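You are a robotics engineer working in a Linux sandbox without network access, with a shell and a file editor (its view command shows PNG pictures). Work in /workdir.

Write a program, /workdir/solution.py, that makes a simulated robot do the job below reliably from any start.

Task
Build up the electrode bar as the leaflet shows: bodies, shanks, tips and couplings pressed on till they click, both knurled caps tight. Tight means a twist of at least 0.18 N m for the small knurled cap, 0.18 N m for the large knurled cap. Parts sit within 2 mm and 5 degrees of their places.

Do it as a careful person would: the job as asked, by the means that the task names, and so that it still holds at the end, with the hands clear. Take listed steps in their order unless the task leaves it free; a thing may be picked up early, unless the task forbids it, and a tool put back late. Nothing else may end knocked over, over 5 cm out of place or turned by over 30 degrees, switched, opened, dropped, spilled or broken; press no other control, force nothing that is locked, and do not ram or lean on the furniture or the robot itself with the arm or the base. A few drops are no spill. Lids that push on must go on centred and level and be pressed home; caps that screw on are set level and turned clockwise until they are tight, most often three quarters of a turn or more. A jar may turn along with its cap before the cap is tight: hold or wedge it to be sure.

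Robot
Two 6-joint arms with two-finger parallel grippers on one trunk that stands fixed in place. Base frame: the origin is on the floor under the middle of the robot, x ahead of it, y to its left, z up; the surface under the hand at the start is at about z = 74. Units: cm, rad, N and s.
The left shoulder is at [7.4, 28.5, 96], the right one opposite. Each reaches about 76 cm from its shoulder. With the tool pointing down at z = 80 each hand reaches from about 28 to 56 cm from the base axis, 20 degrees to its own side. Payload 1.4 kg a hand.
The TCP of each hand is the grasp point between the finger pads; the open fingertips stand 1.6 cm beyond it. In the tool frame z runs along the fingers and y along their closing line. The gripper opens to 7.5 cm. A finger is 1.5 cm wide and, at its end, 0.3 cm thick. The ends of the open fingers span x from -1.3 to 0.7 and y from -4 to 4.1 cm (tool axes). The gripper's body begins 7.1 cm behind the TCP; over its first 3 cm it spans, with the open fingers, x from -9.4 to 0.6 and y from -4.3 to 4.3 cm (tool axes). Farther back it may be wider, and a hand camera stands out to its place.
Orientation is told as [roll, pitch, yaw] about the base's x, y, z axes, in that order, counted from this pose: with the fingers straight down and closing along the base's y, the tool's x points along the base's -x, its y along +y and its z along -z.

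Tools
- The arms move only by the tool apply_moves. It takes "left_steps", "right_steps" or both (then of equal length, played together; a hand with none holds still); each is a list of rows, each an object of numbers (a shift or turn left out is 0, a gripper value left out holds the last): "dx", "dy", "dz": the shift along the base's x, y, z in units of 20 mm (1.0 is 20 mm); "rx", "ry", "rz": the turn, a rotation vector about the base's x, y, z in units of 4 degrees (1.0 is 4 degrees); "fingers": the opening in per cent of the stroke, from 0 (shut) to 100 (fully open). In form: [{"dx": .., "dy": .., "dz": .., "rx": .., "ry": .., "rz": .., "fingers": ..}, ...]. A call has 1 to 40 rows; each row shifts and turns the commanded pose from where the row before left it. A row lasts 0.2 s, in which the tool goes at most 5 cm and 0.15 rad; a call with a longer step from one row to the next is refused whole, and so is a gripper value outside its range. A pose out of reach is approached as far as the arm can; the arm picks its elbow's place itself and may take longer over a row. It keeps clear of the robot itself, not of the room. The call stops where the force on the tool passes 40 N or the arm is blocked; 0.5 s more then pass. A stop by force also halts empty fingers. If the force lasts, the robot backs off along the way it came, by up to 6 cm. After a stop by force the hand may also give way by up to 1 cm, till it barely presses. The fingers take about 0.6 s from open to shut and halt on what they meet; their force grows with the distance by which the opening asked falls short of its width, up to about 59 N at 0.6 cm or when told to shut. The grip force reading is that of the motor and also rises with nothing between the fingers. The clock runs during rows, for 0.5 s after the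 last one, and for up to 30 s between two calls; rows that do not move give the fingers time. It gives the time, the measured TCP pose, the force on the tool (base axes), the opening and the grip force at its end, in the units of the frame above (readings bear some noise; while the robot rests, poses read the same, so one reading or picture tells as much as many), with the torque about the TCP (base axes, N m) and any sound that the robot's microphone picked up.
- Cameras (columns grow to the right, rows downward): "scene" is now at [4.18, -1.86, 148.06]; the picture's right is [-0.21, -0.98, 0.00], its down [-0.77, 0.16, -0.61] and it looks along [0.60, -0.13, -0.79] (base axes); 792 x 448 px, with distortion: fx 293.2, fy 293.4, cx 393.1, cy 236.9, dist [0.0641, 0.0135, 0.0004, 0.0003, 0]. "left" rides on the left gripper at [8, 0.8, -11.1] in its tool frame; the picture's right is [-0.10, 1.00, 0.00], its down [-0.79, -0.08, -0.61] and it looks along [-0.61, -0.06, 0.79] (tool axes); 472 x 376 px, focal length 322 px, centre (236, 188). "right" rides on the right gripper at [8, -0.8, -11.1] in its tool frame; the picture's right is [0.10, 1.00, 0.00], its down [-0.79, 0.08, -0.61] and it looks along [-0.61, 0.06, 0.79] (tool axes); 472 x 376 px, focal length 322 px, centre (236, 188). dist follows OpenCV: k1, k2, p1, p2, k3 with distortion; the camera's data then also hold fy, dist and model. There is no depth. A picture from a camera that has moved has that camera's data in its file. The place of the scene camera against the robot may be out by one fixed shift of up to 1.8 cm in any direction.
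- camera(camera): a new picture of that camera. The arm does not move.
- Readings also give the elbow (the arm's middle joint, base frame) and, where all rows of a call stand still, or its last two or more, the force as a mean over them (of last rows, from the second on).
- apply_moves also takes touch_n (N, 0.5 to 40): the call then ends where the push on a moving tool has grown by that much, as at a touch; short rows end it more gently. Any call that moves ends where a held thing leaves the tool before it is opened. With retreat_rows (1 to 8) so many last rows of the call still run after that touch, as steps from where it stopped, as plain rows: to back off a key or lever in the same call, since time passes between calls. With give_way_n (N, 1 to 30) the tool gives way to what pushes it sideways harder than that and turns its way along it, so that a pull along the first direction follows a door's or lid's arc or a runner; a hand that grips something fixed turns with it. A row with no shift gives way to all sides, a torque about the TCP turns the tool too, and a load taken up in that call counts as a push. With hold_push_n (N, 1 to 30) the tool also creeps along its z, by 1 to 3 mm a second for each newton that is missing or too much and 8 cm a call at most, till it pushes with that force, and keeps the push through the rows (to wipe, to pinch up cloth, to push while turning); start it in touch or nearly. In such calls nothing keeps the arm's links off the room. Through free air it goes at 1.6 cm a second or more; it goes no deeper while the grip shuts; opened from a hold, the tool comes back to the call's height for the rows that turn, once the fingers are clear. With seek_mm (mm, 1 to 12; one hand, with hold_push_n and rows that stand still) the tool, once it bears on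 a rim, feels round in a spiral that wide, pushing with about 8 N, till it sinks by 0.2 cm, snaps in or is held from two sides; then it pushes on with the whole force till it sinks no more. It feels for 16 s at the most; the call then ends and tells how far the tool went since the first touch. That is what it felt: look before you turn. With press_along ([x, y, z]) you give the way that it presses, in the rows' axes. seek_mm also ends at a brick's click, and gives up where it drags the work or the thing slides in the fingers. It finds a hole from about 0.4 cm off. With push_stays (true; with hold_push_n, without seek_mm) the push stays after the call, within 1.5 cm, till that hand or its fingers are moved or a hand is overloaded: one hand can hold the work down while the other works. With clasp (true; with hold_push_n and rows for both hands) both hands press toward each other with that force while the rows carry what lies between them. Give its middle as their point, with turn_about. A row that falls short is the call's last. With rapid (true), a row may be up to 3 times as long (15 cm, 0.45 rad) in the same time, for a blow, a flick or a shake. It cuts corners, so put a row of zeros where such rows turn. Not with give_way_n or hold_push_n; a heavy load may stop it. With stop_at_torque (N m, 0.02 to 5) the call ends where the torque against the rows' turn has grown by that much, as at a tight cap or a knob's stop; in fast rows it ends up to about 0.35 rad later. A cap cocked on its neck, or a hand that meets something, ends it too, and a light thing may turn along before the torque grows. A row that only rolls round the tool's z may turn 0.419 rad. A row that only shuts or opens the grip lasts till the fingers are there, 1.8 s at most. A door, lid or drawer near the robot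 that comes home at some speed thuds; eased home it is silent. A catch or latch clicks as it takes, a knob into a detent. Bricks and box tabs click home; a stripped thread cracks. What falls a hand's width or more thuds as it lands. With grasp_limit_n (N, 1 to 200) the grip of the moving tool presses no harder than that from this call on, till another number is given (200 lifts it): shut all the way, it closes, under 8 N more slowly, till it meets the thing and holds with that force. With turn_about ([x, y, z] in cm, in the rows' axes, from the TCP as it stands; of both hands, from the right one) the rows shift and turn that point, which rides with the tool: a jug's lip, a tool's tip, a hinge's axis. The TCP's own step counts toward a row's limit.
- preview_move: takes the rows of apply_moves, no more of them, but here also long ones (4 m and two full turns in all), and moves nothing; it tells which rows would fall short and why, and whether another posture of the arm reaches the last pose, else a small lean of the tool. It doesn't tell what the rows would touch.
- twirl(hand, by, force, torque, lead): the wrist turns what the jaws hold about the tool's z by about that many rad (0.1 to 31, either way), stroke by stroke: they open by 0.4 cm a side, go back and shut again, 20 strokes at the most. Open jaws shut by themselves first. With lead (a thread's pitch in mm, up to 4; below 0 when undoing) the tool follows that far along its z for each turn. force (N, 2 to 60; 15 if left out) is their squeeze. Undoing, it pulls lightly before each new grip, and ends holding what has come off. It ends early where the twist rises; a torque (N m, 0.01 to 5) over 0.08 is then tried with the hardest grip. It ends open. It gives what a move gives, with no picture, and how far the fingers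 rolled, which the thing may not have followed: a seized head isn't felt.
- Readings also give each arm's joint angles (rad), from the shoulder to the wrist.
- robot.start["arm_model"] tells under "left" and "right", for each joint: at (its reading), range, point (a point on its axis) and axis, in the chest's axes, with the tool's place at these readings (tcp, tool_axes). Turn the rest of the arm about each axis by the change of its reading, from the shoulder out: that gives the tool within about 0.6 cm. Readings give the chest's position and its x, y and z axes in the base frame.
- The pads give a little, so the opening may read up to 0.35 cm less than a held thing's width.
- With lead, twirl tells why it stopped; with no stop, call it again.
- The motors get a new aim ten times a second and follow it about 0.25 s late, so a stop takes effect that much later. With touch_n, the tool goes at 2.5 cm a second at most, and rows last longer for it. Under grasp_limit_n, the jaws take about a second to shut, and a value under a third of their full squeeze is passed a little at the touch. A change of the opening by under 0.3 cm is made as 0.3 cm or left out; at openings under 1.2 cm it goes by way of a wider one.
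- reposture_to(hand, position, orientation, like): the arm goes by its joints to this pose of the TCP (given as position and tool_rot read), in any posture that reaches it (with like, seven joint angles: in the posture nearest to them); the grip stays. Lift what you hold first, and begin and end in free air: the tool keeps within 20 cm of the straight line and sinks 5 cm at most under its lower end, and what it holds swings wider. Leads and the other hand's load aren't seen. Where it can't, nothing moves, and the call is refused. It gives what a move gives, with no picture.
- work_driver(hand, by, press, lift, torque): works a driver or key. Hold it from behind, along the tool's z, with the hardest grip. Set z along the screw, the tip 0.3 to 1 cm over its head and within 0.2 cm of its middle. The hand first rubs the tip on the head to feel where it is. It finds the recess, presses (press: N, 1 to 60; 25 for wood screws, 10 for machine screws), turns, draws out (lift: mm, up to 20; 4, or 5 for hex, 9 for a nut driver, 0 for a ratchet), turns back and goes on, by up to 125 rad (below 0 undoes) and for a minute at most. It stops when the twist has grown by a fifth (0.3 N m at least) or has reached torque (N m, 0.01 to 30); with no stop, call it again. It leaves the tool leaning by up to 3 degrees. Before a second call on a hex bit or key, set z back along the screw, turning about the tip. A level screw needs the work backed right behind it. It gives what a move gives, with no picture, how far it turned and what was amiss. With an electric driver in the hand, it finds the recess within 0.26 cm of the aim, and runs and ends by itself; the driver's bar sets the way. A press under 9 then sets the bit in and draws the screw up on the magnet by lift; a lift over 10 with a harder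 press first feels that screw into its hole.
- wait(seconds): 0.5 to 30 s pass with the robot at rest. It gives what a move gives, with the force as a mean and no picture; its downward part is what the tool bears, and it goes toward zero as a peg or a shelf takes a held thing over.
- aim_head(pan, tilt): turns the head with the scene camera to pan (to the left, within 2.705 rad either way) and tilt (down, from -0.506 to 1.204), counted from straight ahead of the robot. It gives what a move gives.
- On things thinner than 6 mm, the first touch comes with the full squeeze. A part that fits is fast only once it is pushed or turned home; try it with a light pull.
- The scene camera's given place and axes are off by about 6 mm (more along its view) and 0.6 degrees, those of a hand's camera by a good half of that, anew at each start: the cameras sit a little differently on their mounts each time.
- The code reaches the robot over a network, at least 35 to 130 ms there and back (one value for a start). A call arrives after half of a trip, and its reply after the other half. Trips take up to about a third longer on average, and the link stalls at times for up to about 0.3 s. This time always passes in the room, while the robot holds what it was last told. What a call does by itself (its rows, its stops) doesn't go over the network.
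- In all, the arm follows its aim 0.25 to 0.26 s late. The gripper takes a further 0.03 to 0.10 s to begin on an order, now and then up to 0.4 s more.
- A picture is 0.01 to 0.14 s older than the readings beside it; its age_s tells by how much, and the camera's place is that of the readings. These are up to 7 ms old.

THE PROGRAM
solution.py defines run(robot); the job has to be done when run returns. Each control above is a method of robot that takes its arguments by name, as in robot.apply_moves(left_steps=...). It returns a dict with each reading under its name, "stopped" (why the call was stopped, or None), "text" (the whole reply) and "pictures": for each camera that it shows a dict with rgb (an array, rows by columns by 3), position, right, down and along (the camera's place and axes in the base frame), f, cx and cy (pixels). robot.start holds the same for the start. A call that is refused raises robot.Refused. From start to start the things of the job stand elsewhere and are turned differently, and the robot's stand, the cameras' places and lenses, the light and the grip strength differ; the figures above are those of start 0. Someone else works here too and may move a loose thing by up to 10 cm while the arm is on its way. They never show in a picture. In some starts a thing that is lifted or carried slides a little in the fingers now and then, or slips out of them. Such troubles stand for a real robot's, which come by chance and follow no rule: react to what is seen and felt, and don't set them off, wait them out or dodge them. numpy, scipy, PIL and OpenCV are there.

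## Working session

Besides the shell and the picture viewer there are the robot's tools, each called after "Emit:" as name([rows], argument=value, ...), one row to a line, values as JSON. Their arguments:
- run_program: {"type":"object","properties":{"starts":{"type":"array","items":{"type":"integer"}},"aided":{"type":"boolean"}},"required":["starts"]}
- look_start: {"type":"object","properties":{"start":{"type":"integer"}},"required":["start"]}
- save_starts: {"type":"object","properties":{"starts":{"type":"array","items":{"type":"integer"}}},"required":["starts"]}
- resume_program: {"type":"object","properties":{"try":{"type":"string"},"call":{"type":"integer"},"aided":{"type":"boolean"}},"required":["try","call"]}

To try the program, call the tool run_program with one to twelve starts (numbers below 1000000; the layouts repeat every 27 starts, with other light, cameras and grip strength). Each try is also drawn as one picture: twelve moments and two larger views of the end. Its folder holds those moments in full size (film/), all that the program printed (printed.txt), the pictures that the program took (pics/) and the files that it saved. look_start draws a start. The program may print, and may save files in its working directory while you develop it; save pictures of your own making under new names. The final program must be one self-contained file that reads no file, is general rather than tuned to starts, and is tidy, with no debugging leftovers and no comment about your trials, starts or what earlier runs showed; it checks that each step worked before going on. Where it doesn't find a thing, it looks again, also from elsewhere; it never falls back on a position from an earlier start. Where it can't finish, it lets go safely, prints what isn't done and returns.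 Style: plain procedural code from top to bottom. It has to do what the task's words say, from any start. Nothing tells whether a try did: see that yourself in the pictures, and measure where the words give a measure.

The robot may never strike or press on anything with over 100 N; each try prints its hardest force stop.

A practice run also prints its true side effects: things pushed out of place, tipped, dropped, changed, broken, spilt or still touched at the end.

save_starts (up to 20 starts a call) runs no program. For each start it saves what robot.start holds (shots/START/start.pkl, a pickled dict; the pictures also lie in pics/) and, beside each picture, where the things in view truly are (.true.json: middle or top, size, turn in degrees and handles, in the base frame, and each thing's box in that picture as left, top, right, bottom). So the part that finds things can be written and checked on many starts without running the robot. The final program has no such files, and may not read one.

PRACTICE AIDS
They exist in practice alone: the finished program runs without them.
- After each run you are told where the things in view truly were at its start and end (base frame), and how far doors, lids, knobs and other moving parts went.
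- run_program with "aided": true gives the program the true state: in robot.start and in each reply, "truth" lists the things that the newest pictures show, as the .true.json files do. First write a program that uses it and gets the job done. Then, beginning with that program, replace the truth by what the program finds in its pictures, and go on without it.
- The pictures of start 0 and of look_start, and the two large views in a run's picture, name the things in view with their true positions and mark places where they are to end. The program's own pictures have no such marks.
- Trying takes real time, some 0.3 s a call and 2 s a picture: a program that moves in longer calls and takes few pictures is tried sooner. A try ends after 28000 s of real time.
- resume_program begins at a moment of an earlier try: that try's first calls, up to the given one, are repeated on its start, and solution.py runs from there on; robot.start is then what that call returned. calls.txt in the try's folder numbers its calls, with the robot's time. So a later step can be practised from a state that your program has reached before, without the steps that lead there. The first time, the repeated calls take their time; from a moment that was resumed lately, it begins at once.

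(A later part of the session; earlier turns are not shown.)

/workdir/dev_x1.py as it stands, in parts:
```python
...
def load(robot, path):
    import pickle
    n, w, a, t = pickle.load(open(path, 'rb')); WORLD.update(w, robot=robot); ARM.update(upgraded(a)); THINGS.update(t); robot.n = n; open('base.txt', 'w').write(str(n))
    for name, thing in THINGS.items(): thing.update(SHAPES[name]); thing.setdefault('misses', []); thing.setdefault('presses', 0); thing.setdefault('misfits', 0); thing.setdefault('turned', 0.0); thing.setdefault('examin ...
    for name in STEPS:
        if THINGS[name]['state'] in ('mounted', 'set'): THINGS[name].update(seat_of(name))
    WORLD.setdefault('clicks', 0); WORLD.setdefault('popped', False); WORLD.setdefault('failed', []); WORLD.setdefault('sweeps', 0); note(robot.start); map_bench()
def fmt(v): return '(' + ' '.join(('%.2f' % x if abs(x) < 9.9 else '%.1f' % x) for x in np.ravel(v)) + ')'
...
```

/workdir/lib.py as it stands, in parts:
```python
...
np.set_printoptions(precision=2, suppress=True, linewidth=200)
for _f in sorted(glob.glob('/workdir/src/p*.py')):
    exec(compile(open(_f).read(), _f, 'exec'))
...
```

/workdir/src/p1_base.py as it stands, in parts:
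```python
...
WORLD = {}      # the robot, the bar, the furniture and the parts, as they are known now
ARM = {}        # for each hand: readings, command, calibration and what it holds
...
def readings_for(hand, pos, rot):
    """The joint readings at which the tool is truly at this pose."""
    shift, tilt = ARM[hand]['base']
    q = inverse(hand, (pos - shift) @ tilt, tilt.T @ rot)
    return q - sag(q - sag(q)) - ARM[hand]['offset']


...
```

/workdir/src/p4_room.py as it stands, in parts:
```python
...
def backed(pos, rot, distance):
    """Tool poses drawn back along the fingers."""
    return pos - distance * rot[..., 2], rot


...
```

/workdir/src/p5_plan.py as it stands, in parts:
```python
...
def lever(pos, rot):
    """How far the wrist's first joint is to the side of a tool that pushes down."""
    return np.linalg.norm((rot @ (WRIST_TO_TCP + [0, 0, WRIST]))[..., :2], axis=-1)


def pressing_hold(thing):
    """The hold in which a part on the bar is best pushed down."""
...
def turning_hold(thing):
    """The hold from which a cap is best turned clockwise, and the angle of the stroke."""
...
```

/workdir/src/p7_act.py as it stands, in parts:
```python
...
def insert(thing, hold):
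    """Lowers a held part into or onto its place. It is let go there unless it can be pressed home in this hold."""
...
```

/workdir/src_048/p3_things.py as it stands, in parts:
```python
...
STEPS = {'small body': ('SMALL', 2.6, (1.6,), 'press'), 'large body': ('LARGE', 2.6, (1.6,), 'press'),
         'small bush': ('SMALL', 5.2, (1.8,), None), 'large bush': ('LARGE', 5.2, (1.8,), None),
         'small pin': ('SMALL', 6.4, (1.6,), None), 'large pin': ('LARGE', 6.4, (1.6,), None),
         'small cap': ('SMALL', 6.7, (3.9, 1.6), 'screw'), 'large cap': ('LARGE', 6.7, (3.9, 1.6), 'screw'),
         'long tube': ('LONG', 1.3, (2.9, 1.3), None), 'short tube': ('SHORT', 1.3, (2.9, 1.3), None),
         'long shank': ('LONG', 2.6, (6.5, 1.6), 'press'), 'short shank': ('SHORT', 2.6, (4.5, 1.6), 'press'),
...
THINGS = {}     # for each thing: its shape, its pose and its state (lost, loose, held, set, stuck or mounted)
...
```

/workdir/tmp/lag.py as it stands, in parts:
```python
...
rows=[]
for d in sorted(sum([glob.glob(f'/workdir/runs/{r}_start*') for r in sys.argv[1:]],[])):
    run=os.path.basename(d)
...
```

```bash
cd /workdir; sed -n 80,140p lib.py; cat > tmp/ph.py <<'E'
import sys; sys.path.insert(0,'/workdir')
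from lib import *
for d in sorted(sum([glob.glob(f'/workdir/runs/{r}_start*') for r in sys.argv[1:]],[])):
    run=os.path.basename(d)
    if not os.path.isdir(d): continue
    line=[]
    for name,st in STEPS.items():
        f=f"{d}/state_{name.replace(' ','_')}.pkl"
        if not st[3] or not os.path.exists(f): continue
        n,w,a,t=pickle.load(open(f,'rb')); WORLD.update(w,failed=[]); ARM.update(a); THINGS.update(t)
        th=THINGS[name]
        h=pressing_hold(th) if st[3]=='press' else turning_hold(th)[0]
        b=readings_for(h['hand'],*h['tool'])[2]-.24; bb=readings_for(h['hand'],*backed(*h['tool'],3.5))[2]-.24
        line.append('%s%.1f/%d/%.2f/L%.0f'%(h['hand'][0],h['cost'],np.degrees(h['grasp']['slant']),bb,lever(*h['tool'])))
    print(run[4:],fmt(WORLD['bar'][0][:2]),' '.join(line))
E
time python3 tmp/ph.py 048 047
```

```text
def true_thing(t):
    name = short_name(t['name']); name = 'first tip' if name == 'tip' else name
    if 'holder' in name: return None
    ax = part_axis(t) * (-1 if name == 'long shank' else 1)
    return placed(dict(SHAPES[name], name=name, state='loose'), np.array(t['centre']), axis_frame(ax), 2.2 if 'tube' in name else 0.0)
def closeup(view, thing, half=4.0, size=200, ev=False):
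    m = middle_of(thing); c = project(view, m); r = half * view['f'] / np.linalg.norm(m - view['pos']); k = size / (2 * r)
    M = np.array([[-k, 0, size / 2 + k * c[0]], [0, -k, size / 2 + k * c[1]]])
    src = np.clip(view.get('raw', view['image']), 0, 255).astype(np.uint8) if not ev else np.dstack([(127 + 127 * weighed(view, thing)).astype(np.uint8)] * 3)
    im = cv2.warpAffine(src, M, (size, size), flags=cv2.INTER_CUBIC)
    for p in outline(view, thing)[1]: cv2.circle(im, tuple(int(round(x)) for x in M @ np.r_[p, 1]), 0, (255, 0, 255), 1)
    cv2.putText(im, '%s %.2f' % (thing['name'], thing.get('fit', 0)), (2, 10), 0, .4, (255, 255, 0), 1)
    return im
exec(open('/workdir/dev_x1.py').read())
class _R: truth = None; n = 0; t = 0
def load_snap(run, n):
    view, w, a, t, thing, truth = pickle.load(open(f'/workdir/runs/{run}/snap/{n:04d}.pkl', 'rb'))
    WORLD.clear(); ARM.clear(); THINGS.clear(); WORLD.update(w, robot=_R); ARM.update(upgraded(a)); THINGS.update(t); _R.truth = truth; _R.n = n
    for name, x in THINGS.items(): x.update(SHAPES[name]); x.setdefault('misses', []); x.setdefault('presses', 0); x.setdefault('misfits', 0); x.setdefault('turned', 0.0); x.setdefault('examined', False)
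    thing.update(SHAPES[thing['name']])
    R = _cache.setdefault(run, None) or records(run); _cache[run] = R
    base = int(open(f'/workdir/runs/{run}/base.txt').read()) if os.path.exists(f'/workdir/runs/{run}/base.txt') else 0
    i = n - base
    while R[i][0] != 'camera': i -= 1
    view['raw'] = R[i][2]['pictures'][view['name']]['rgb']; view['image'] = cv2.GaussianBlur(view['raw'].astype(np.float32), (0, 0), 0.6)
    return view, thing
_cache = {}
def with_bar(view, camera, k=2, things=()):
    im = cv2.resize(view['raw'], None, fx=k, fy=k, interpolation=cv2.INTER_CUBIC)
    for p in (project(camera, BAR_EDGES[0]) + .5) * k - .5: cv2.circle(im, (int(round(p[0])), int(round(p[1]))), 1, (0, 255, 255), -1)
    for t in things:
        for p in (outline(view, t)[1] + .5) * k - .5: cv2.circle(im, (int(round(p[0])), int(round(p[1]))), 0, (255, 0, 255), 1)
    return np.ascontiguousarray(im[::-1, ::-1])
def survey_views(run):
    R = records(run)
    n, w, a, t = pickle.load(open(f'/workdir/runs/{run}/state_survey.pkl', 'rb'))
    reset(R[0][2]); WORLD.update(w, robot=_R); THINGS.clear(); THINGS.update(t); WORLD['clicks'] = 0
    upgraded(a)
    for h in a: ARM[h].update({k: a[h][k] for k in ('offset', 'base', 'mount')})
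    for name, x in THINGS.items(): x.update(SHAPES[name]); x.setdefault('misses', []); x.setdefault('presses', 0); x.setdefault('misfits', 0); x.setdefault('turned', 0.0); x.setdefault('examined', False); x.setdefault('upset', False)
    views = []
    for i, (name, k, r) in enumerate(R[1:n + 1], 1):
        note(r)
        if name != 'camera' or k['camera'] == 'scene': continue
        v = make_view(k['camera'], r['pictures'][k['camera']]); v['raw'] = r['pictures'][k['camera']]['rgb']; v['n'] = i; views.append(v)
    truth = {}
    for name, k, r in R[:n + 1]:
        for t in r.get('truth') or []: truth[(t['name'], tuple(np.round(np.array(t['centre']) / 2)))] = t
    return views, list(truth.values())
class Replay:
    """feeds recorded replies back"""
    def __init__(s, run): s.R = records(run); s.start = s.R[0][2]; s.n = 0; s.truth = None; s.t = 0
    def __getattr__(s, name):
        def g(**k):
            s.n += 1; assert s.R[s.n][0] == name, (s.n, name, s.R[s.n][0]); return s.R[s.n][2]
        return g
def all_truth(run, upto=None):
    truth = {}
    for name, k, r in records(run)[:upto]:
        for t in r.get('truth') or []: truth.setdefault((t['name'], tuple(np.round(np.array(t['centre']) / 3)) if 'tip' in t['name'] else 0), t)
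    return list(truth.values())
start27 (48.1 -10.8) r1.3/10/0.98/L0 r1.3/10/1.19/L0 r1.7/10/0.91/L0 r1.0/0/0.72/L4 r0.1/10/0.64/L0 r0.1/10/1.29/L0 r0.8/10/0.49/L0 r0.5/10/1.24/L0 l1.3/10/0.52/L0 r1.1/10/1.29/L0
start31 (48.0 -1.07) l1.6/10/0.51/L0 r1.3/10/0.71/L0 l2.2/20/0.74/L4 r1.5/10/0.57/L0 l0.1/10/0.72/L0 r0.1/10/0.93/L0 l0.5/10/0.71/L0 r0.5/10/0.82/L0 l1.1/10/0.95/L0 r1.1/10/1.04/L0
start33 (48.0 -11.0) r1.3/10/0.91/L0 r1.3/10/1.12/L0 r1.4/10/0.79/L0 r1.0/0/0.61/L4 r0.2/10/0.56/L0 r0.1/10/1.19/L0 l1.8/20/0.73/L4 r0.5/10/1.17/L0 l1.4/10/0.51/L0 r1.1/10/1.24/L0
start36 (53.0 4.17) l2.4/20/0.82/L4 r2.8/20/0.59/L4 l2.3/20/0.59/L4 r2.8/29/0.68/L8 l0.4/10/0.51/L0 r1.2/20/0.83/L4 l1.8/20/0.91/L4 r1.8/20/0.77/L4 l1.1/10/0.66/L0 r1.3/10/0.58/L0
start39 (48.0 -5.78) r1.3/10/0.68/L0 r1.3/10/0.97/L0 r1.7/10/0.53/L0 r1.4/10/0.90/L0 l1.2/10/0.40/L0 r0.1/10/1.08/L0 r1.8/20/0.70/L4 r0.5/10/1.08/L0 l1.1/10/0.66/L0 r1.1/10/1.17/L0
start40 (48.0 -0.84) l1.5/10/0.55/L0 r1.3/10/0.81/L0 l1.9/20/0.75/L4 r1.4/10/0.73/L0 l0.1/10/0.81/L0 r0.1/10/0.98/L0 l0.5/10/0.72/L0 r0.5/10/0.98/L0 l1.1/10/0.96/L0 r1.1/10/1.13/L0
start41 (53.0 -11.1) r2.2/10/0.42/L0 r1.3/10/0.74/L0 r2.0/20/0.55/L4 r1.4/10/0.60/L0 r1.2/20/0.69/L4 r0.1/10/0.89/L0 r2.2/20/0.56/L4 r0.5/10/0.81/L0 l2.8/20/0.65/L4 r1.1/10/0.89/L0
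start43 (53.0 -11.1) 
start56 (48.0 -11.1) r1.3/10/0.93/L0 r1.3/10/1.14/L0 r1.7/10/0.86/L0 r1.0/0/0.65/L4 r0.2/10/0.58/L0 r0.1/10/1.24/L0 r1.5/10/0.41/L0 r0.5/10/1.19/L0 l1.1/10/0.59/L0 r1.1/10/1.24/L0
start59 (48.0 8.90) l1.3/10/1.07/L0 l1.3/10/0.83/L0
start61 (53.0 4.18) l2.4/20/0.77/L4 r2.7/20/0.62/L4 l2.8/20/0.47/L4 r2.8/29/0.69/L8 l1.2/20/0.72/L4 r1.2/20/0.83/L4 l1.8/20/0.83/L4 r1.8/20/0.80/L4 l1.3/10/0.52/L0 r1.2/10/0.58/L0
start62 (53.0 -5.85) r2.4/20/0.81/L4 r1.4/10/0.59/L0 r2.4/29/0.67/L8 r1.9/20/0.77/L4 l1.2/20/0.72/L4 r0.1/10/0.75/L0 l2.0/20/0.59/L4 r0.5/10/0.74/L0 l2.2/20/0.59/L4 r1.1/10/0.84/L0
start45 (48.0 3.90) l1.3/10/0.96/L0 l1.3/10/0.63/L0 l1.7/10/0.88/L0 l1.9/20/0.77/L4 l0.1/10/1.04/L0 r0.1/10/0.68/L0 l0.5/10/1.03/L0 r0.5/10/0.61/L0 l1.1/10/1.22/L0 r1.1/10/0.89/L0
start46 (48.0 -1.02) l1.3/10/0.65/L0 r1.3/10/0.76/L0 l1.8/10/0.48/L0 r1.4/10/0.61/L0 l0.1/10/0.82/L0 r0.1/10/0.96/L0 l0.5/10/0.76/L0 r0.5/10/0.90/L0 l1.1/10/1.01/L0 r1.1/10/1.07/L0
start55 (48.0 -11.1) r1.3/10/0.82/L0 r1.3/10/1.03/L0 r1.4/10/0.70/L0 r1.4/10/0.96/L0 l1.2/20/0.88/L4 r0.1/10/1.13/L0 r1.8/20/0.87/L4 r0.5/10/1.05/L0 l1.1/10/0.65/L0 r1.1/10/1.14/L0
start57 (48.1 -11.3) r1.3/10/0.78/L0 r1.3/10/1.00/L0 r1.7/10/0.60/L0 r1.4/10/0.92/L0 l0.7/10/0.44/L0 r0.1/10/1.07/L0 l1.9/20/0.89/L4 r0.5/10/1.03/L0 l1.1/10/0.72/L0 r1.1/10/1.11/L0
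start63 (52.9 4.20) l2.4/20/0.82/L4 r2.8/20/0.59/L4 l2.3/20/0.60/L4 r2.8/29/0.68/L8 l0.3/10/0.52/L0 r1.2/20/0.87/L4 l1.8/20/0.91/L4 r1.8/20/0.77/L4 l1.1/10/0.66/L0 r1.2/10/0.57/L0
start64 (48.1 -0.85) l1.3/10/0.61/L0 r1.3/10/0.81/L0 l1.9/20/0.80/L4 r1.4/10/0.71/L0 l0.1/10/0.77/L0 r0.1/10/1.00/L0 l0.5/10/0.76/L0 r0.5/10/0.99/L0 l1.1/10/1.00/L0 r1.1/10/1.11/L0
start65 (48.1 -10.8) r1.3/10/1.03/L0 r1.3/10/1.22/L0 r1.4/10/0.95/L0 r1.0/0/0.78/L4 r0.1/10/0.66/L0 r0.1/10/1.28/L0 r0.6/10/0.55/L0 r0.5/10/1.26/L0 l1.1/10/0.58/L0 r1.1/10/1.32/L0
start69 (53.0 -0.90) l3.0/20/0.56/L4
start70 (48.1 -21.3) r1.3/10/1.19/L0 r1.3/10/1.28/L0 r1.0/0/0.73/L4 r1.0/0/0.86/L4 r0.1/10/0.99/L0 r0.1/10/1.25/L0 r0.5/10/0.91/L0 r0.5/10/1.23/L0 r1.1/10/0.87/L0 r1.1/10/1.23/L0
start71 (47.9 -0.75) l2.4/20/0.77/L4 r1.3/10/0.81/L0 r2.1/20/0.51/L4 r1.4/10/0.72/L0 l0.1/10/0.65/L0 r0.1/10/1.02/L0 l0.8/10/0.50/L0 r0.5/10/0.98/L0 l1.1/10/0.81/L0 r1.1/10/1.11/L0
start86 (48.0 8.88) l1.3/10/1.06/L0 l1.3/10/0.82/L0 l1.3/0/0.56/L4 l1.4/10/0.75/L0 l0.1/10/1.14/L0 l0.7/10/0.44/L0 l0.5/10/1.05/L0 l1.8/20/0.92/L4 l1.1/10/1.24/L0 r1.1/10/0.66/L0
start88 (53.0 4.25) l2.4/20/0.74/L4 r2.7/20/0.61/L4 l2.7/20/0.48/L4 r2.8/29/0.68/L8 l1.2/20/0.74/L4 r1.2/20/0.82/L4 l1.8/20/0.78/L4 r1.8/20/0.83/L4 l1.3/10/0.52/L0 r1.2/10/0.56/L0
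real	0m50.924s
user	0m48.127s
sys	0m2.737s
```

```bash
cd /workdir && ls && cat build.sh && wc -l src/* && cat dev_x1.py
```

```text
__pycache__
barfit.py
build.sh
calls.py
dev.py
dev_m.py
dev_survey.py
dev_x1.py
dig.py
ed.py
harness.py
kfit.py
kin.py
lib.py
mont.py
moved.py
pics
runs
shots
solution.py
src
src_048
start0
tmp
tr.py
vis.py
#!/bin/bash
# build.sh [devfiles]: with devfiles, the dev harness is appended; without, the lines marked #D are left out
cd /workdir
if [ -n "$1" ]; then cat src/p*.py | sed 's/^def run(robot)/def main(robot)/' > solution.py; cat "$@" harness.py >> solution.py; else cat src/p*.py | grep -v '  #D$' > solution.py; fi
python3 -c "import ast;ast.parse(open('solution.py').read())" && wc -l solution.py; python3 -m pyflakes solution.py 2>/dev/null | head
   266 src/p1_base.py
   411 src/p2_cam.py
   435 src/p3_things.py
   222 src/p4_room.py
   258 src/p5_plan.py
   193 src/p6_look.py
   526 src/p7_act.py
  2311 total


def save(tag):
    import pickle
    pickle.dump((WORLD['robot'].n, {k: v for k, v in WORLD.items() if k not in ('robot', 'heights')}, ARM, THINGS), open(f"state_{tag.replace(' ', '_')}.pkl", 'wb')); open('saved.txt', 'a').write(f"{tag} {WORLD['robot'].n}\n")
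def load(robot, path):
    import pickle
    n, w, a, t = pickle.load(open(path, 'rb')); WORLD.update(w, robot=robot); ARM.update(upgraded(a)); THINGS.update(t); robot.n = n; open('base.txt', 'w').write(str(n))
    for name, thing in THINGS.items(): thing.update(SHAPES[name]); thing.setdefault('misses', []); thing.setdefault('presses', 0); thing.setdefault('misfits', 0); thing.setdefault('turned', 0.0); thing.setdefault('examined', False)
    for name in STEPS:
        if THINGS[name]['state'] in ('mounted', 'set'): THINGS[name].update(seat_of(name))
    WORLD.setdefault('clicks', 0); WORLD.setdefault('popped', False); WORLD.setdefault('failed', []); WORLD.setdefault('sweeps', 0); note(robot.start); map_bench()
def fmt(v): return '(' + ' '.join(('%.2f' % x if abs(x) < 9.9 else '%.1f' % x) for x in np.ravel(v)) + ')'
def show(hand, tag, target=None):
    p, r = pose(hand); a = ARM[hand]
    print(f"  #{WORLD['robot'].n}", tag, fmt(p) if target is None else 'err ' + fmt(p - target[0]) + ' %.1fdeg' % np.degrees(np.linalg.norm(turn_vector(r @ target[1].T))), 'gap', a['gap'])
def true_of(name):
    w = name.split()
    return [t for t in WORLD['robot'].truth or [] if t['name'].split()[-1] == w[-1] and (w[-1] == 'tip' or t['name'].split()[0] == w[0])]
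def off_truth(thing):
    c = true_of(thing['name']); m = middle_of(thing)
    if not c: return ''
    u = min(c, key=lambda u: np.linalg.norm(u['centre'] - m))
    return 'T[%s t%.0f/%d]' % (' '.join('%.2f' % x for x in m - u['centre']), np.degrees(angle_between(thing['rot'][:, 2], UP)), u['tilt'])
def snap(view, thing, half=4.0, size=240):
    import os
    os.makedirs('snap', exist_ok=True)
    m = middle_of(thing); c = project(view, m); r = max(half, .7 * thing['extent']) * view['f'] / np.linalg.norm(m - view['pos']); k = size / (2 * r)
    M = np.array([[-k, 0, size / 2 + k * c[0]], [0, -k, size / 2 + k * c[1]]])
    im = cv2.warpAffine(np.clip(view['image'], 0, 255).astype(np.uint8), M, (size, size), flags=cv2.INTER_CUBIC)
    for p in outline(view, thing)[1]: cv2.circle(im, tuple(int(round(x)) for x in M @ np.r_[p, 1]), 0, (255, 0, 255), 1)
    cv2.imwrite('snap/%04d.png' % WORLD['robot'].n, im[..., ::-1])
    import pickle
    pickle.dump(({k: v for k, v in view.items() if k not in ('image', 'colours')}, {k: v for k, v in WORLD.items() if k not in ('robot', 'heights')}, ARM, THINGS, thing, WORLD['robot'].truth), open('snap/%04d.pkl' % WORLD['robot'].n, 'wb'))
    return '#%d' % WORLD['robot'].n
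def described(leg):
    def d(h): return '%s s%.0f l%.1f c%.1f yaw%.0f' % (h['hand'][0], np.degrees(h['grasp']['slant']), h['grasp']['level'], h['cost'], np.degrees(np.arctan2(-h['tool'][1][1, 0], -h['tool'][1][0, 0])))
    return '%.1f %s -> %s %s' % (leg['cost'], d(leg['pick']), d(leg['drop']), '' if leg['place'] is None else fmt(middle_of(leg['place'])))
def report():
    for h, a in ARM.items(): print(h, len(a['sightings']), fmt(np.degrees(a['offset'])), fmt(np.degrees(turn_vector(a['base'][1])[:2])), fmt(a['mount'][0]))
    print('bar', fmt(WORLD['bar'][0]), fmt(np.degrees(turn_vector(WORLD['bar'][1]))), 'lost', lost_things())
def x_do(names):
    for name in names:
        print('==', name, 't', WORLD['robot'].t)
        mount(THINGS[name])
        save(name)
def force_command(hand, q, F, point, M=np.zeros(3)):
    pos, rot, points, axes = true_chain(hand, q)
    tau = np.cross(axes, point - points) @ np.asarray(F, float) / 100 + axes @ M
    return forward(hand, q + tau / JOINT_STIFFNESS)
def load_at(robot, run, n):
    import pickle
    view, w, a, t, thing, truth = pickle.load(open(f'/workdir/runs/{run}/snap/{n:04d}.pkl', 'rb'))
    WORLD.update(w, robot=robot); ARM.update(upgraded(a)); THINGS.update(t); robot.n = n; open('base.txt', 'w').write(str(n))
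    for name, x in THINGS.items(): x.update(SHAPES[name]); x.setdefault('misses', []); x.setdefault('presses', 0); x.setdefault('misfits', 0); x.setdefault('turned', 0.0); x.setdefault('examined', False)
    WORLD.setdefault('failed', []); WORLD.setdefault('sweeps', 0)
    note(robot.start); map_bench()
def final():
    if 'bar' not in WORLD: return
    view = photograph('scene'); save('end')
    print('== end t', WORLD['robot'].t, 'clicks', WORLD['clicks'])
    for name in STEPS: print('  end', name, off_truth(seat_of(name)))
def upgraded(a):
    for arm in a.values():
        arm.setdefault('arrivals', 0)
    return a
class Enough(Exception): pass
def limit(robot, calls):
    last, old = robot.n + calls, note
    def counted(reply):
        if WORLD['robot'].n > last: raise Enough()
        return old(reply)
    globals()['note'] = counted
def resume_job(robot, jobs):
    """jobs: (run, state tag or snap number, parts, call limit); the one whose time fits is run"""
    def when(run, tag):
        n = tag if isinstance(tag, int) else int([l for l in open(f'/workdir/runs/{run}/saved.txt') if l.rsplit(' ', 1)[0] == tag][-1].split()[-1])
        return float([l for l in open(f'/workdir/runs/{run}/calls.txt') if l.split()[0] == str(n)][0].split()[1])
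    run, tag, names, calls = min(jobs, key=lambda j: abs(when(*j[:2]) - robot.start['time']))
    print('resuming', run, tag)
    load_at(robot, run, tag) if isinstance(tag, int) else load(robot, f"/workdir/runs/{run}/state_{tag.replace(' ', '_')}.pkl")
    limit(robot, calls); x_do(names)
```

```bash
cd /workdir && cat src/p1_base.py
```

```text
"""Builds up the electrode bar: bodies, bushes, pins, caps, tubes, shanks, tips and couplings.

Lengths are in cm and angles in rad. A pose is a pair (position, rotation matrix) in the base frame.
"""
from contextlib import suppress
from itertools import product

import cv2
import numpy as np
from scipy.spatial import ConvexHull
from scipy.spatial.transform import Rotation

# ---------------------------------------------------------------------------------------------- the robot

SIDE = {'left': 1.0, 'right': -1.0}
OTHER = {'left': 'right', 'right': 'left'}
UP = np.array([0.0, 0.0, 1.0])
TOOL_DOWN = np.diag([-1.0, 1.0, -1.0])
JOINT_LOW = np.array([-2.583, -1.535, 0.035, -1.535, 0.035, -2.059])
JOINT_HIGH = np.array([3.019, 2.059, 3.054, 1.535, 3.106, 2.059])
JOINT_PLAY = np.radians([0.13, 0.0, 0.0, 0.0, 0.06, 0.04])
JOINT_LAG = np.radians([0.14, 0.42, 0.25, 0.15, 0.28, 0.22])
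JOINT_STIFFNESS = np.array([80.0, 80.0, 80.0, 10.0, 10.0, 10.0])
UPPER_ARM, FOREARM, WRIST, FOREARM_BEND = 26.4, 25.22, 7.38, 0.2402
WRIST_TO_TCP = np.array([4.35, 0.0, 16.67])
STROKE = 7.5
TABLE = 74.0

WORLD = {}      # the robot, the bar, the furniture and the parts, as they are known now
ARM = {}        # for each hand: readings, command, calibration and what it holds


class Trouble(Exception):
    """A step didn't work; the caller may try it again."""


def unit(v):
    return v / np.maximum(np.linalg.norm(v, axis=-1, keepdims=True), 1e-9)


def turn(v):
    return Rotation.from_rotvec(v).as_matrix()


def turn_vector(m):
    return Rotation.from_matrix(m).as_rotvec()


def about(axis, angle):
    """Rotation matrices about a coordinate axis, for one angle or an array of them."""
    angle = np.asarray(angle, float)
    i, j = (axis + 1) % 3, (axis + 2) % 3
    m = np.zeros(angle.shape + (3, 3))
    m[..., axis, axis] = 1
    m[..., i, i] = m[..., j, j] = np.cos(angle)
    m[..., j, i] = np.sin(angle)
    m[..., i, j] = -np.sin(angle)
    return m


def nearest_rotation(m):
    u, _, v = np.linalg.svd(m)
    return u @ v


def axis_frame(axis):
    """A rotation whose z is the given axis."""
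    x = unit(np.cross(UP if abs(axis[2]) < 0.9 else [0, 1.0, 0], axis))
    return np.array([x, np.cross(axis, x), axis]).T


def angle_between(a, b):
    return np.arccos(np.clip(np.dot(a, b), -1, 1))


def tool_rotation(yaw, lean=0.0, roll=0.0):
    """Fingers down, turned by yaw, with the closing line tilted by roll, and leaning away from the camera's side."""
    return about(2, yaw) @ about(0, roll) @ about(1, -np.asarray(lean)) @ TOOL_DOWN


def chain(hand, q):
    """The tool's pose, and a point and the axis of each joint."""
    s = SIDE[hand]
    plane = about(2, -s * q[0])
    base = np.array([6, 30 * s, 96.0])
    shoulder = base + 2 * plane[:, 0]
    elbow = shoulder + UPPER_ARM * (plane @ about(1, q[1]))[:, 2]
    wrist = elbow + FOREARM * (plane @ about(1, q[1] + q[2] - FOREARM_BEND))[:, 2]
    link = plane @ about(1, q[1] + q[2] + q[3])
    centre = wrist + WRIST * link[:, 2]
    rot = link @ about(0, -s * (q[4] - np.pi / 2)) @ about(2, -s * q[5])
    points = np.array([base, shoulder, elbow, wrist, centre, centre])
    axes = np.array([-s * UP, plane[:, 1], plane[:, 1], plane[:, 1], -s * link[:, 0], -s * rot[:, 2]])
    return centre + rot @ WRIST_TO_TCP, rot, points, axes


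def forward(hand, q):
    return chain(hand, q)[:2]


def inverse(hand, pos, rot):
    """Joint angles for one pose or an array of poses. Out of reach, the elbow is straight."""
    s = SIDE[hand]
    d = pos - rot @ WRIST_TO_TCP - [6, 30 * s, 96.0]
    swing = np.arctan2(d[..., 1], d[..., 0])
    m = about(2, -swing) @ rot
    pitch = np.arctan2(m[..., 0, 2], m[..., 2, 2]) % (2 * np.pi)
    side = -np.arcsin(np.clip(m[..., 1, 2], -1, 1))
    m = about(0, -side) @ about(1, -pitch) @ m
    roll = np.arctan2(m[..., 1, 0], m[..., 0, 0])
    x = np.hypot(d[..., 0], d[..., 1]) - 2 - WRIST * np.sin(pitch)
    z = d[..., 2] - WRIST * np.cos(pitch)
    span = np.hypot(x, z)
    bend = np.arccos(np.clip((span ** 2 - UPPER_ARM ** 2 - FOREARM ** 2) / (2 * UPPER_ARM * FOREARM), -1, 1))
    lift = np.arctan2(x, z) - np.arctan2(FOREARM * np.sin(bend), UPPER_ARM + FOREARM * np.cos(bend))
    elbow = bend + FOREARM_BEND
    return np.stack(np.broadcast_arrays(-s * swing, lift, elbow, pitch - lift - elbow, np.pi / 2 - s * side, -s * roll), -1)


def sag(q):
    """How far the hand's weight turns the wrist beyond its reading."""
    return np.multiply.outer(np.tanh(3 * np.sin(q[..., 1:4].sum(-1))), [0, 0, 0, 0.0055, 0, 0])


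def true_chain(hand, q):
    """The chain as it truly stands at these readings."""
    q = q + ARM[hand]['offset']
    pos, rot, points, axes = chain(hand, q + sag(q))
    shift, tilt = ARM[hand]['base']
    return shift + tilt @ pos, tilt @ rot, shift + points @ tilt.T, axes @ tilt.T


def readings_for(hand, pos, rot):
    """The joint readings at which the tool is truly at this pose."""
    shift, tilt = ARM[hand]['base']
    q = inverse(hand, (pos - shift) @ tilt, tilt.T @ rot)
    return q - sag(q - sag(q)) - ARM[hand]['offset']


def ease(hand, pos, rot):
    """How well the arm reaches a pose: below 0 not at all, from 1 on with room to spare."""
    q = readings_for(hand, pos, rot)
    room = np.minimum(q - JOINT_LOW, JOINT_HIGH - q)
    room[..., 4] -= 0.25
    room[..., 2] = np.minimum(q[..., 2] - FOREARM_BEND - 0.2, 2.85 - q[..., 2]) / 2
    eye = pos + rot @ ARM[hand]['mount'][0]
    from_trunk = np.hypot(eye[..., 0] - 6, np.maximum(np.abs(eye[..., 1]) - 30, 0)) - 13.6
    return np.min([(room.min(-1) - 0.05) / 0.2, from_trunk, motor_room(hand, pos, rot, q)], axis=0)


# ---------------------------------------------------------------------------------------------- moving

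def note(reply):
    """Keeps the readings of a reply, and counts the fits that click home or pop loose."""
    heard = str(reply.get('heard'))
    WORLD['clicks'] += heard.count('snap') - heard.count('pop')
    WORLD['popped'] |= 'pop' in heard
    for hand, arm in ARM.items():
        if hand + '_position' not in reply:
            continue
        rot = Rotation.from_euler('xyz', reply[hand + '_tool_rot']).as_matrix() @ TOOL_DOWN
        arm['read'] = (np.array(reply[hand + '_position'], float), rot)
        q = inverse(hand, *arm['read'])
        arm['slack'] = np.clip(arm['slack'] - (q - arm.get('q', q)), -JOINT_PLAY, JOINT_PLAY)
        arm['q'] = q
        arm['gap'] = reply[hand + '_finger_gap']
        arm['force'] = np.array(reply[hand + '_force'], float)
    return reply


def pose(hand):
    """Where the tool truly is."""
    arm = ARM[hand]
    return true_chain(hand, arm['q'] + arm['slack'])[:2]


def command_for(hand, q, weight=None):
    """The command under which the soft joints come to these readings, with a weight on the hand: by default the one it bears."""
    arm = ARM[hand]
    pos, rot, points, axes = true_chain(hand, q)
    levers = np.cross(axes, pos + rot @ arm['bearing'] - points)[:, 2] / 100
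    return forward(hand, q + levers * (arm['weight'] if weight is None else weight) / JOINT_STIFFNESS)


def partway(start, end, share):
    return start[0] + share * (end[0] - start[0]), turn(share * turn_vector(end[1] @ start[1].T)) @ start[1]


def straight(start, end, step):
    """The poses along a straight line."""
    count = int(max(np.linalg.norm(end[0] - start[0]) / step, np.linalg.norm(turn_vector(end[1] @ start[1].T)) / 0.145)) + 1
    return [partway(start, end, share) for share in np.arange(1, count + 1) / count]


def jointwise(hand, q0, q1):
    """The commands along an even movement of the joints. A part is carried gently."""
    fine = [forward(hand, q0 + t * (q1 - q0)) for t in np.linspace(0, 1, 9)]
    pace = 1.1 if ARM[hand]['held'] else 4.2
    longest = max(max(np.linalg.norm(a[0] - b[0]) / pace, np.linalg.norm(turn_vector(a[1] @ b[1].T)) / 0.135)
                  for a, b in zip(fine, fine[1:]))
    count = int(8 * longest) + 1
    return [command_for(hand, q0 + t * (q1 - q0)) for t in np.arange(1, count + 1) / count]


def play(hand, path, gap=None, **options):
    """Leads a hand's command along a path. After a stop the command is about where the hand is, and presses a little."""
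    arm, rows = ARM[hand], []
    for station in path:
        for pos, rot in straight(arm['command'], station, 4.8):
            step = np.r_[(pos - arm['command'][0]) / 2, np.degrees(turn_vector(rot @ arm['command'][1].T)) / 4]
            rows.append(dict(zip(('dx', 'dy', 'dz', 'rx', 'ry', 'rz'), step.tolist())))
            if gap is not None:
                rows[-1]['fingers'] = float(np.clip(100 * gap / STROKE, 0, 100))
            arm['command'] = (pos, rot)
    for first in range(0, len(rows), 40):
        reply = note(WORLD['robot'].apply_moves(**{hand + '_steps': rows[first:first + 40]}, **options))
        if reply['stopped'] or 'out of reach' in reply['text']:
            arm.update(command=command_for(hand, arm['q'], -np.clip(arm['force'][2], 0, 3)), arrivals=0)
            break
    return reply


def must(reply):
    if reply['stopped']:
        raise Trouble(reply['stopped'])


def follow(hand, poses, gap=None, pause=0, **options):
    """Leads the tool through poses nearby, pushing each joint by as much as its friction makes it lag."""
    arm = ARM[hand]
    angles = np.array([readings_for(hand, *station) for station in poses])
    way = angles[-1] - arm['q'] - arm['slack']
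    extra = arm['trim'] + (JOINT_LAG + JOINT_PLAY) * np.clip(2 * way / JOINT_LAG, -1, 1)
    path = [command_for(hand, q + extra) for q in angles]
    return play(hand, path + path[-1:] * pause, gap, **options)


def move(hand, pos, rot, gap=None, step=2.0, pause=0, **options):
    return follow(hand, straight(pose(hand), (pos, rot), step), gap, pause, **options)


def reach(hand, pos, rot, tolerance, point=np.zeros(3), step=2.0, height=0.4):
    """Moves to a pose nearby, and corrects till a point of the tool is there. Its height matters by the given share."""
    arm = ARM[hand]
    for _ in range(6):
        must(move(hand, pos, rot, step=step, pause=1))
        now, step = pose(hand), 0.15
        if np.linalg.norm((now[0] - pos + (now[1] - rot) @ point) * [1, 1, height]) < tolerance:
            break
        arm['trim'] = np.clip(arm['trim'] + 0.4 * (readings_for(hand, pos, rot) - arm['q'] - arm['slack']), -0.05, 0.05)


def arrive(hand, q, lag):
    """Ends a move to these readings in free air. Each arrival since the last stop tells more of where the command stands."""
    arm = ARM[hand]
    shown = command_for(hand, arm['q'] + lag)
    astray = np.linalg.norm(shown[0] - arm['command'][0])
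    if astray > 1.5 or arm['arrivals'] < 3: print('  resync', hand[0], arm['arrivals'], fmt(shown[0] - arm['command'][0]), fmt(np.degrees(turn_vector(shown[1] @ arm['command'][1].T))), 'bend %.0f' % np.degrees(q[2] - FOREARM_BEND), WORLD['robot'].n)  #D
    arm['arrivals'] = 1 if astray > 1.5 else arm['arrivals'] + 1
    arm['command'] = partway(arm['command'], shown, 1 / arm['arrivals'])
    if astray / arm['arrivals'] > 0.3:
        must(play(hand, straight(arm['command'], command_for(hand, q), 1.0)))


def stay(hand, rows=2, gap=None, **options):
    return play(hand, [ARM[hand]['command']] * rows, gap, **options)
```

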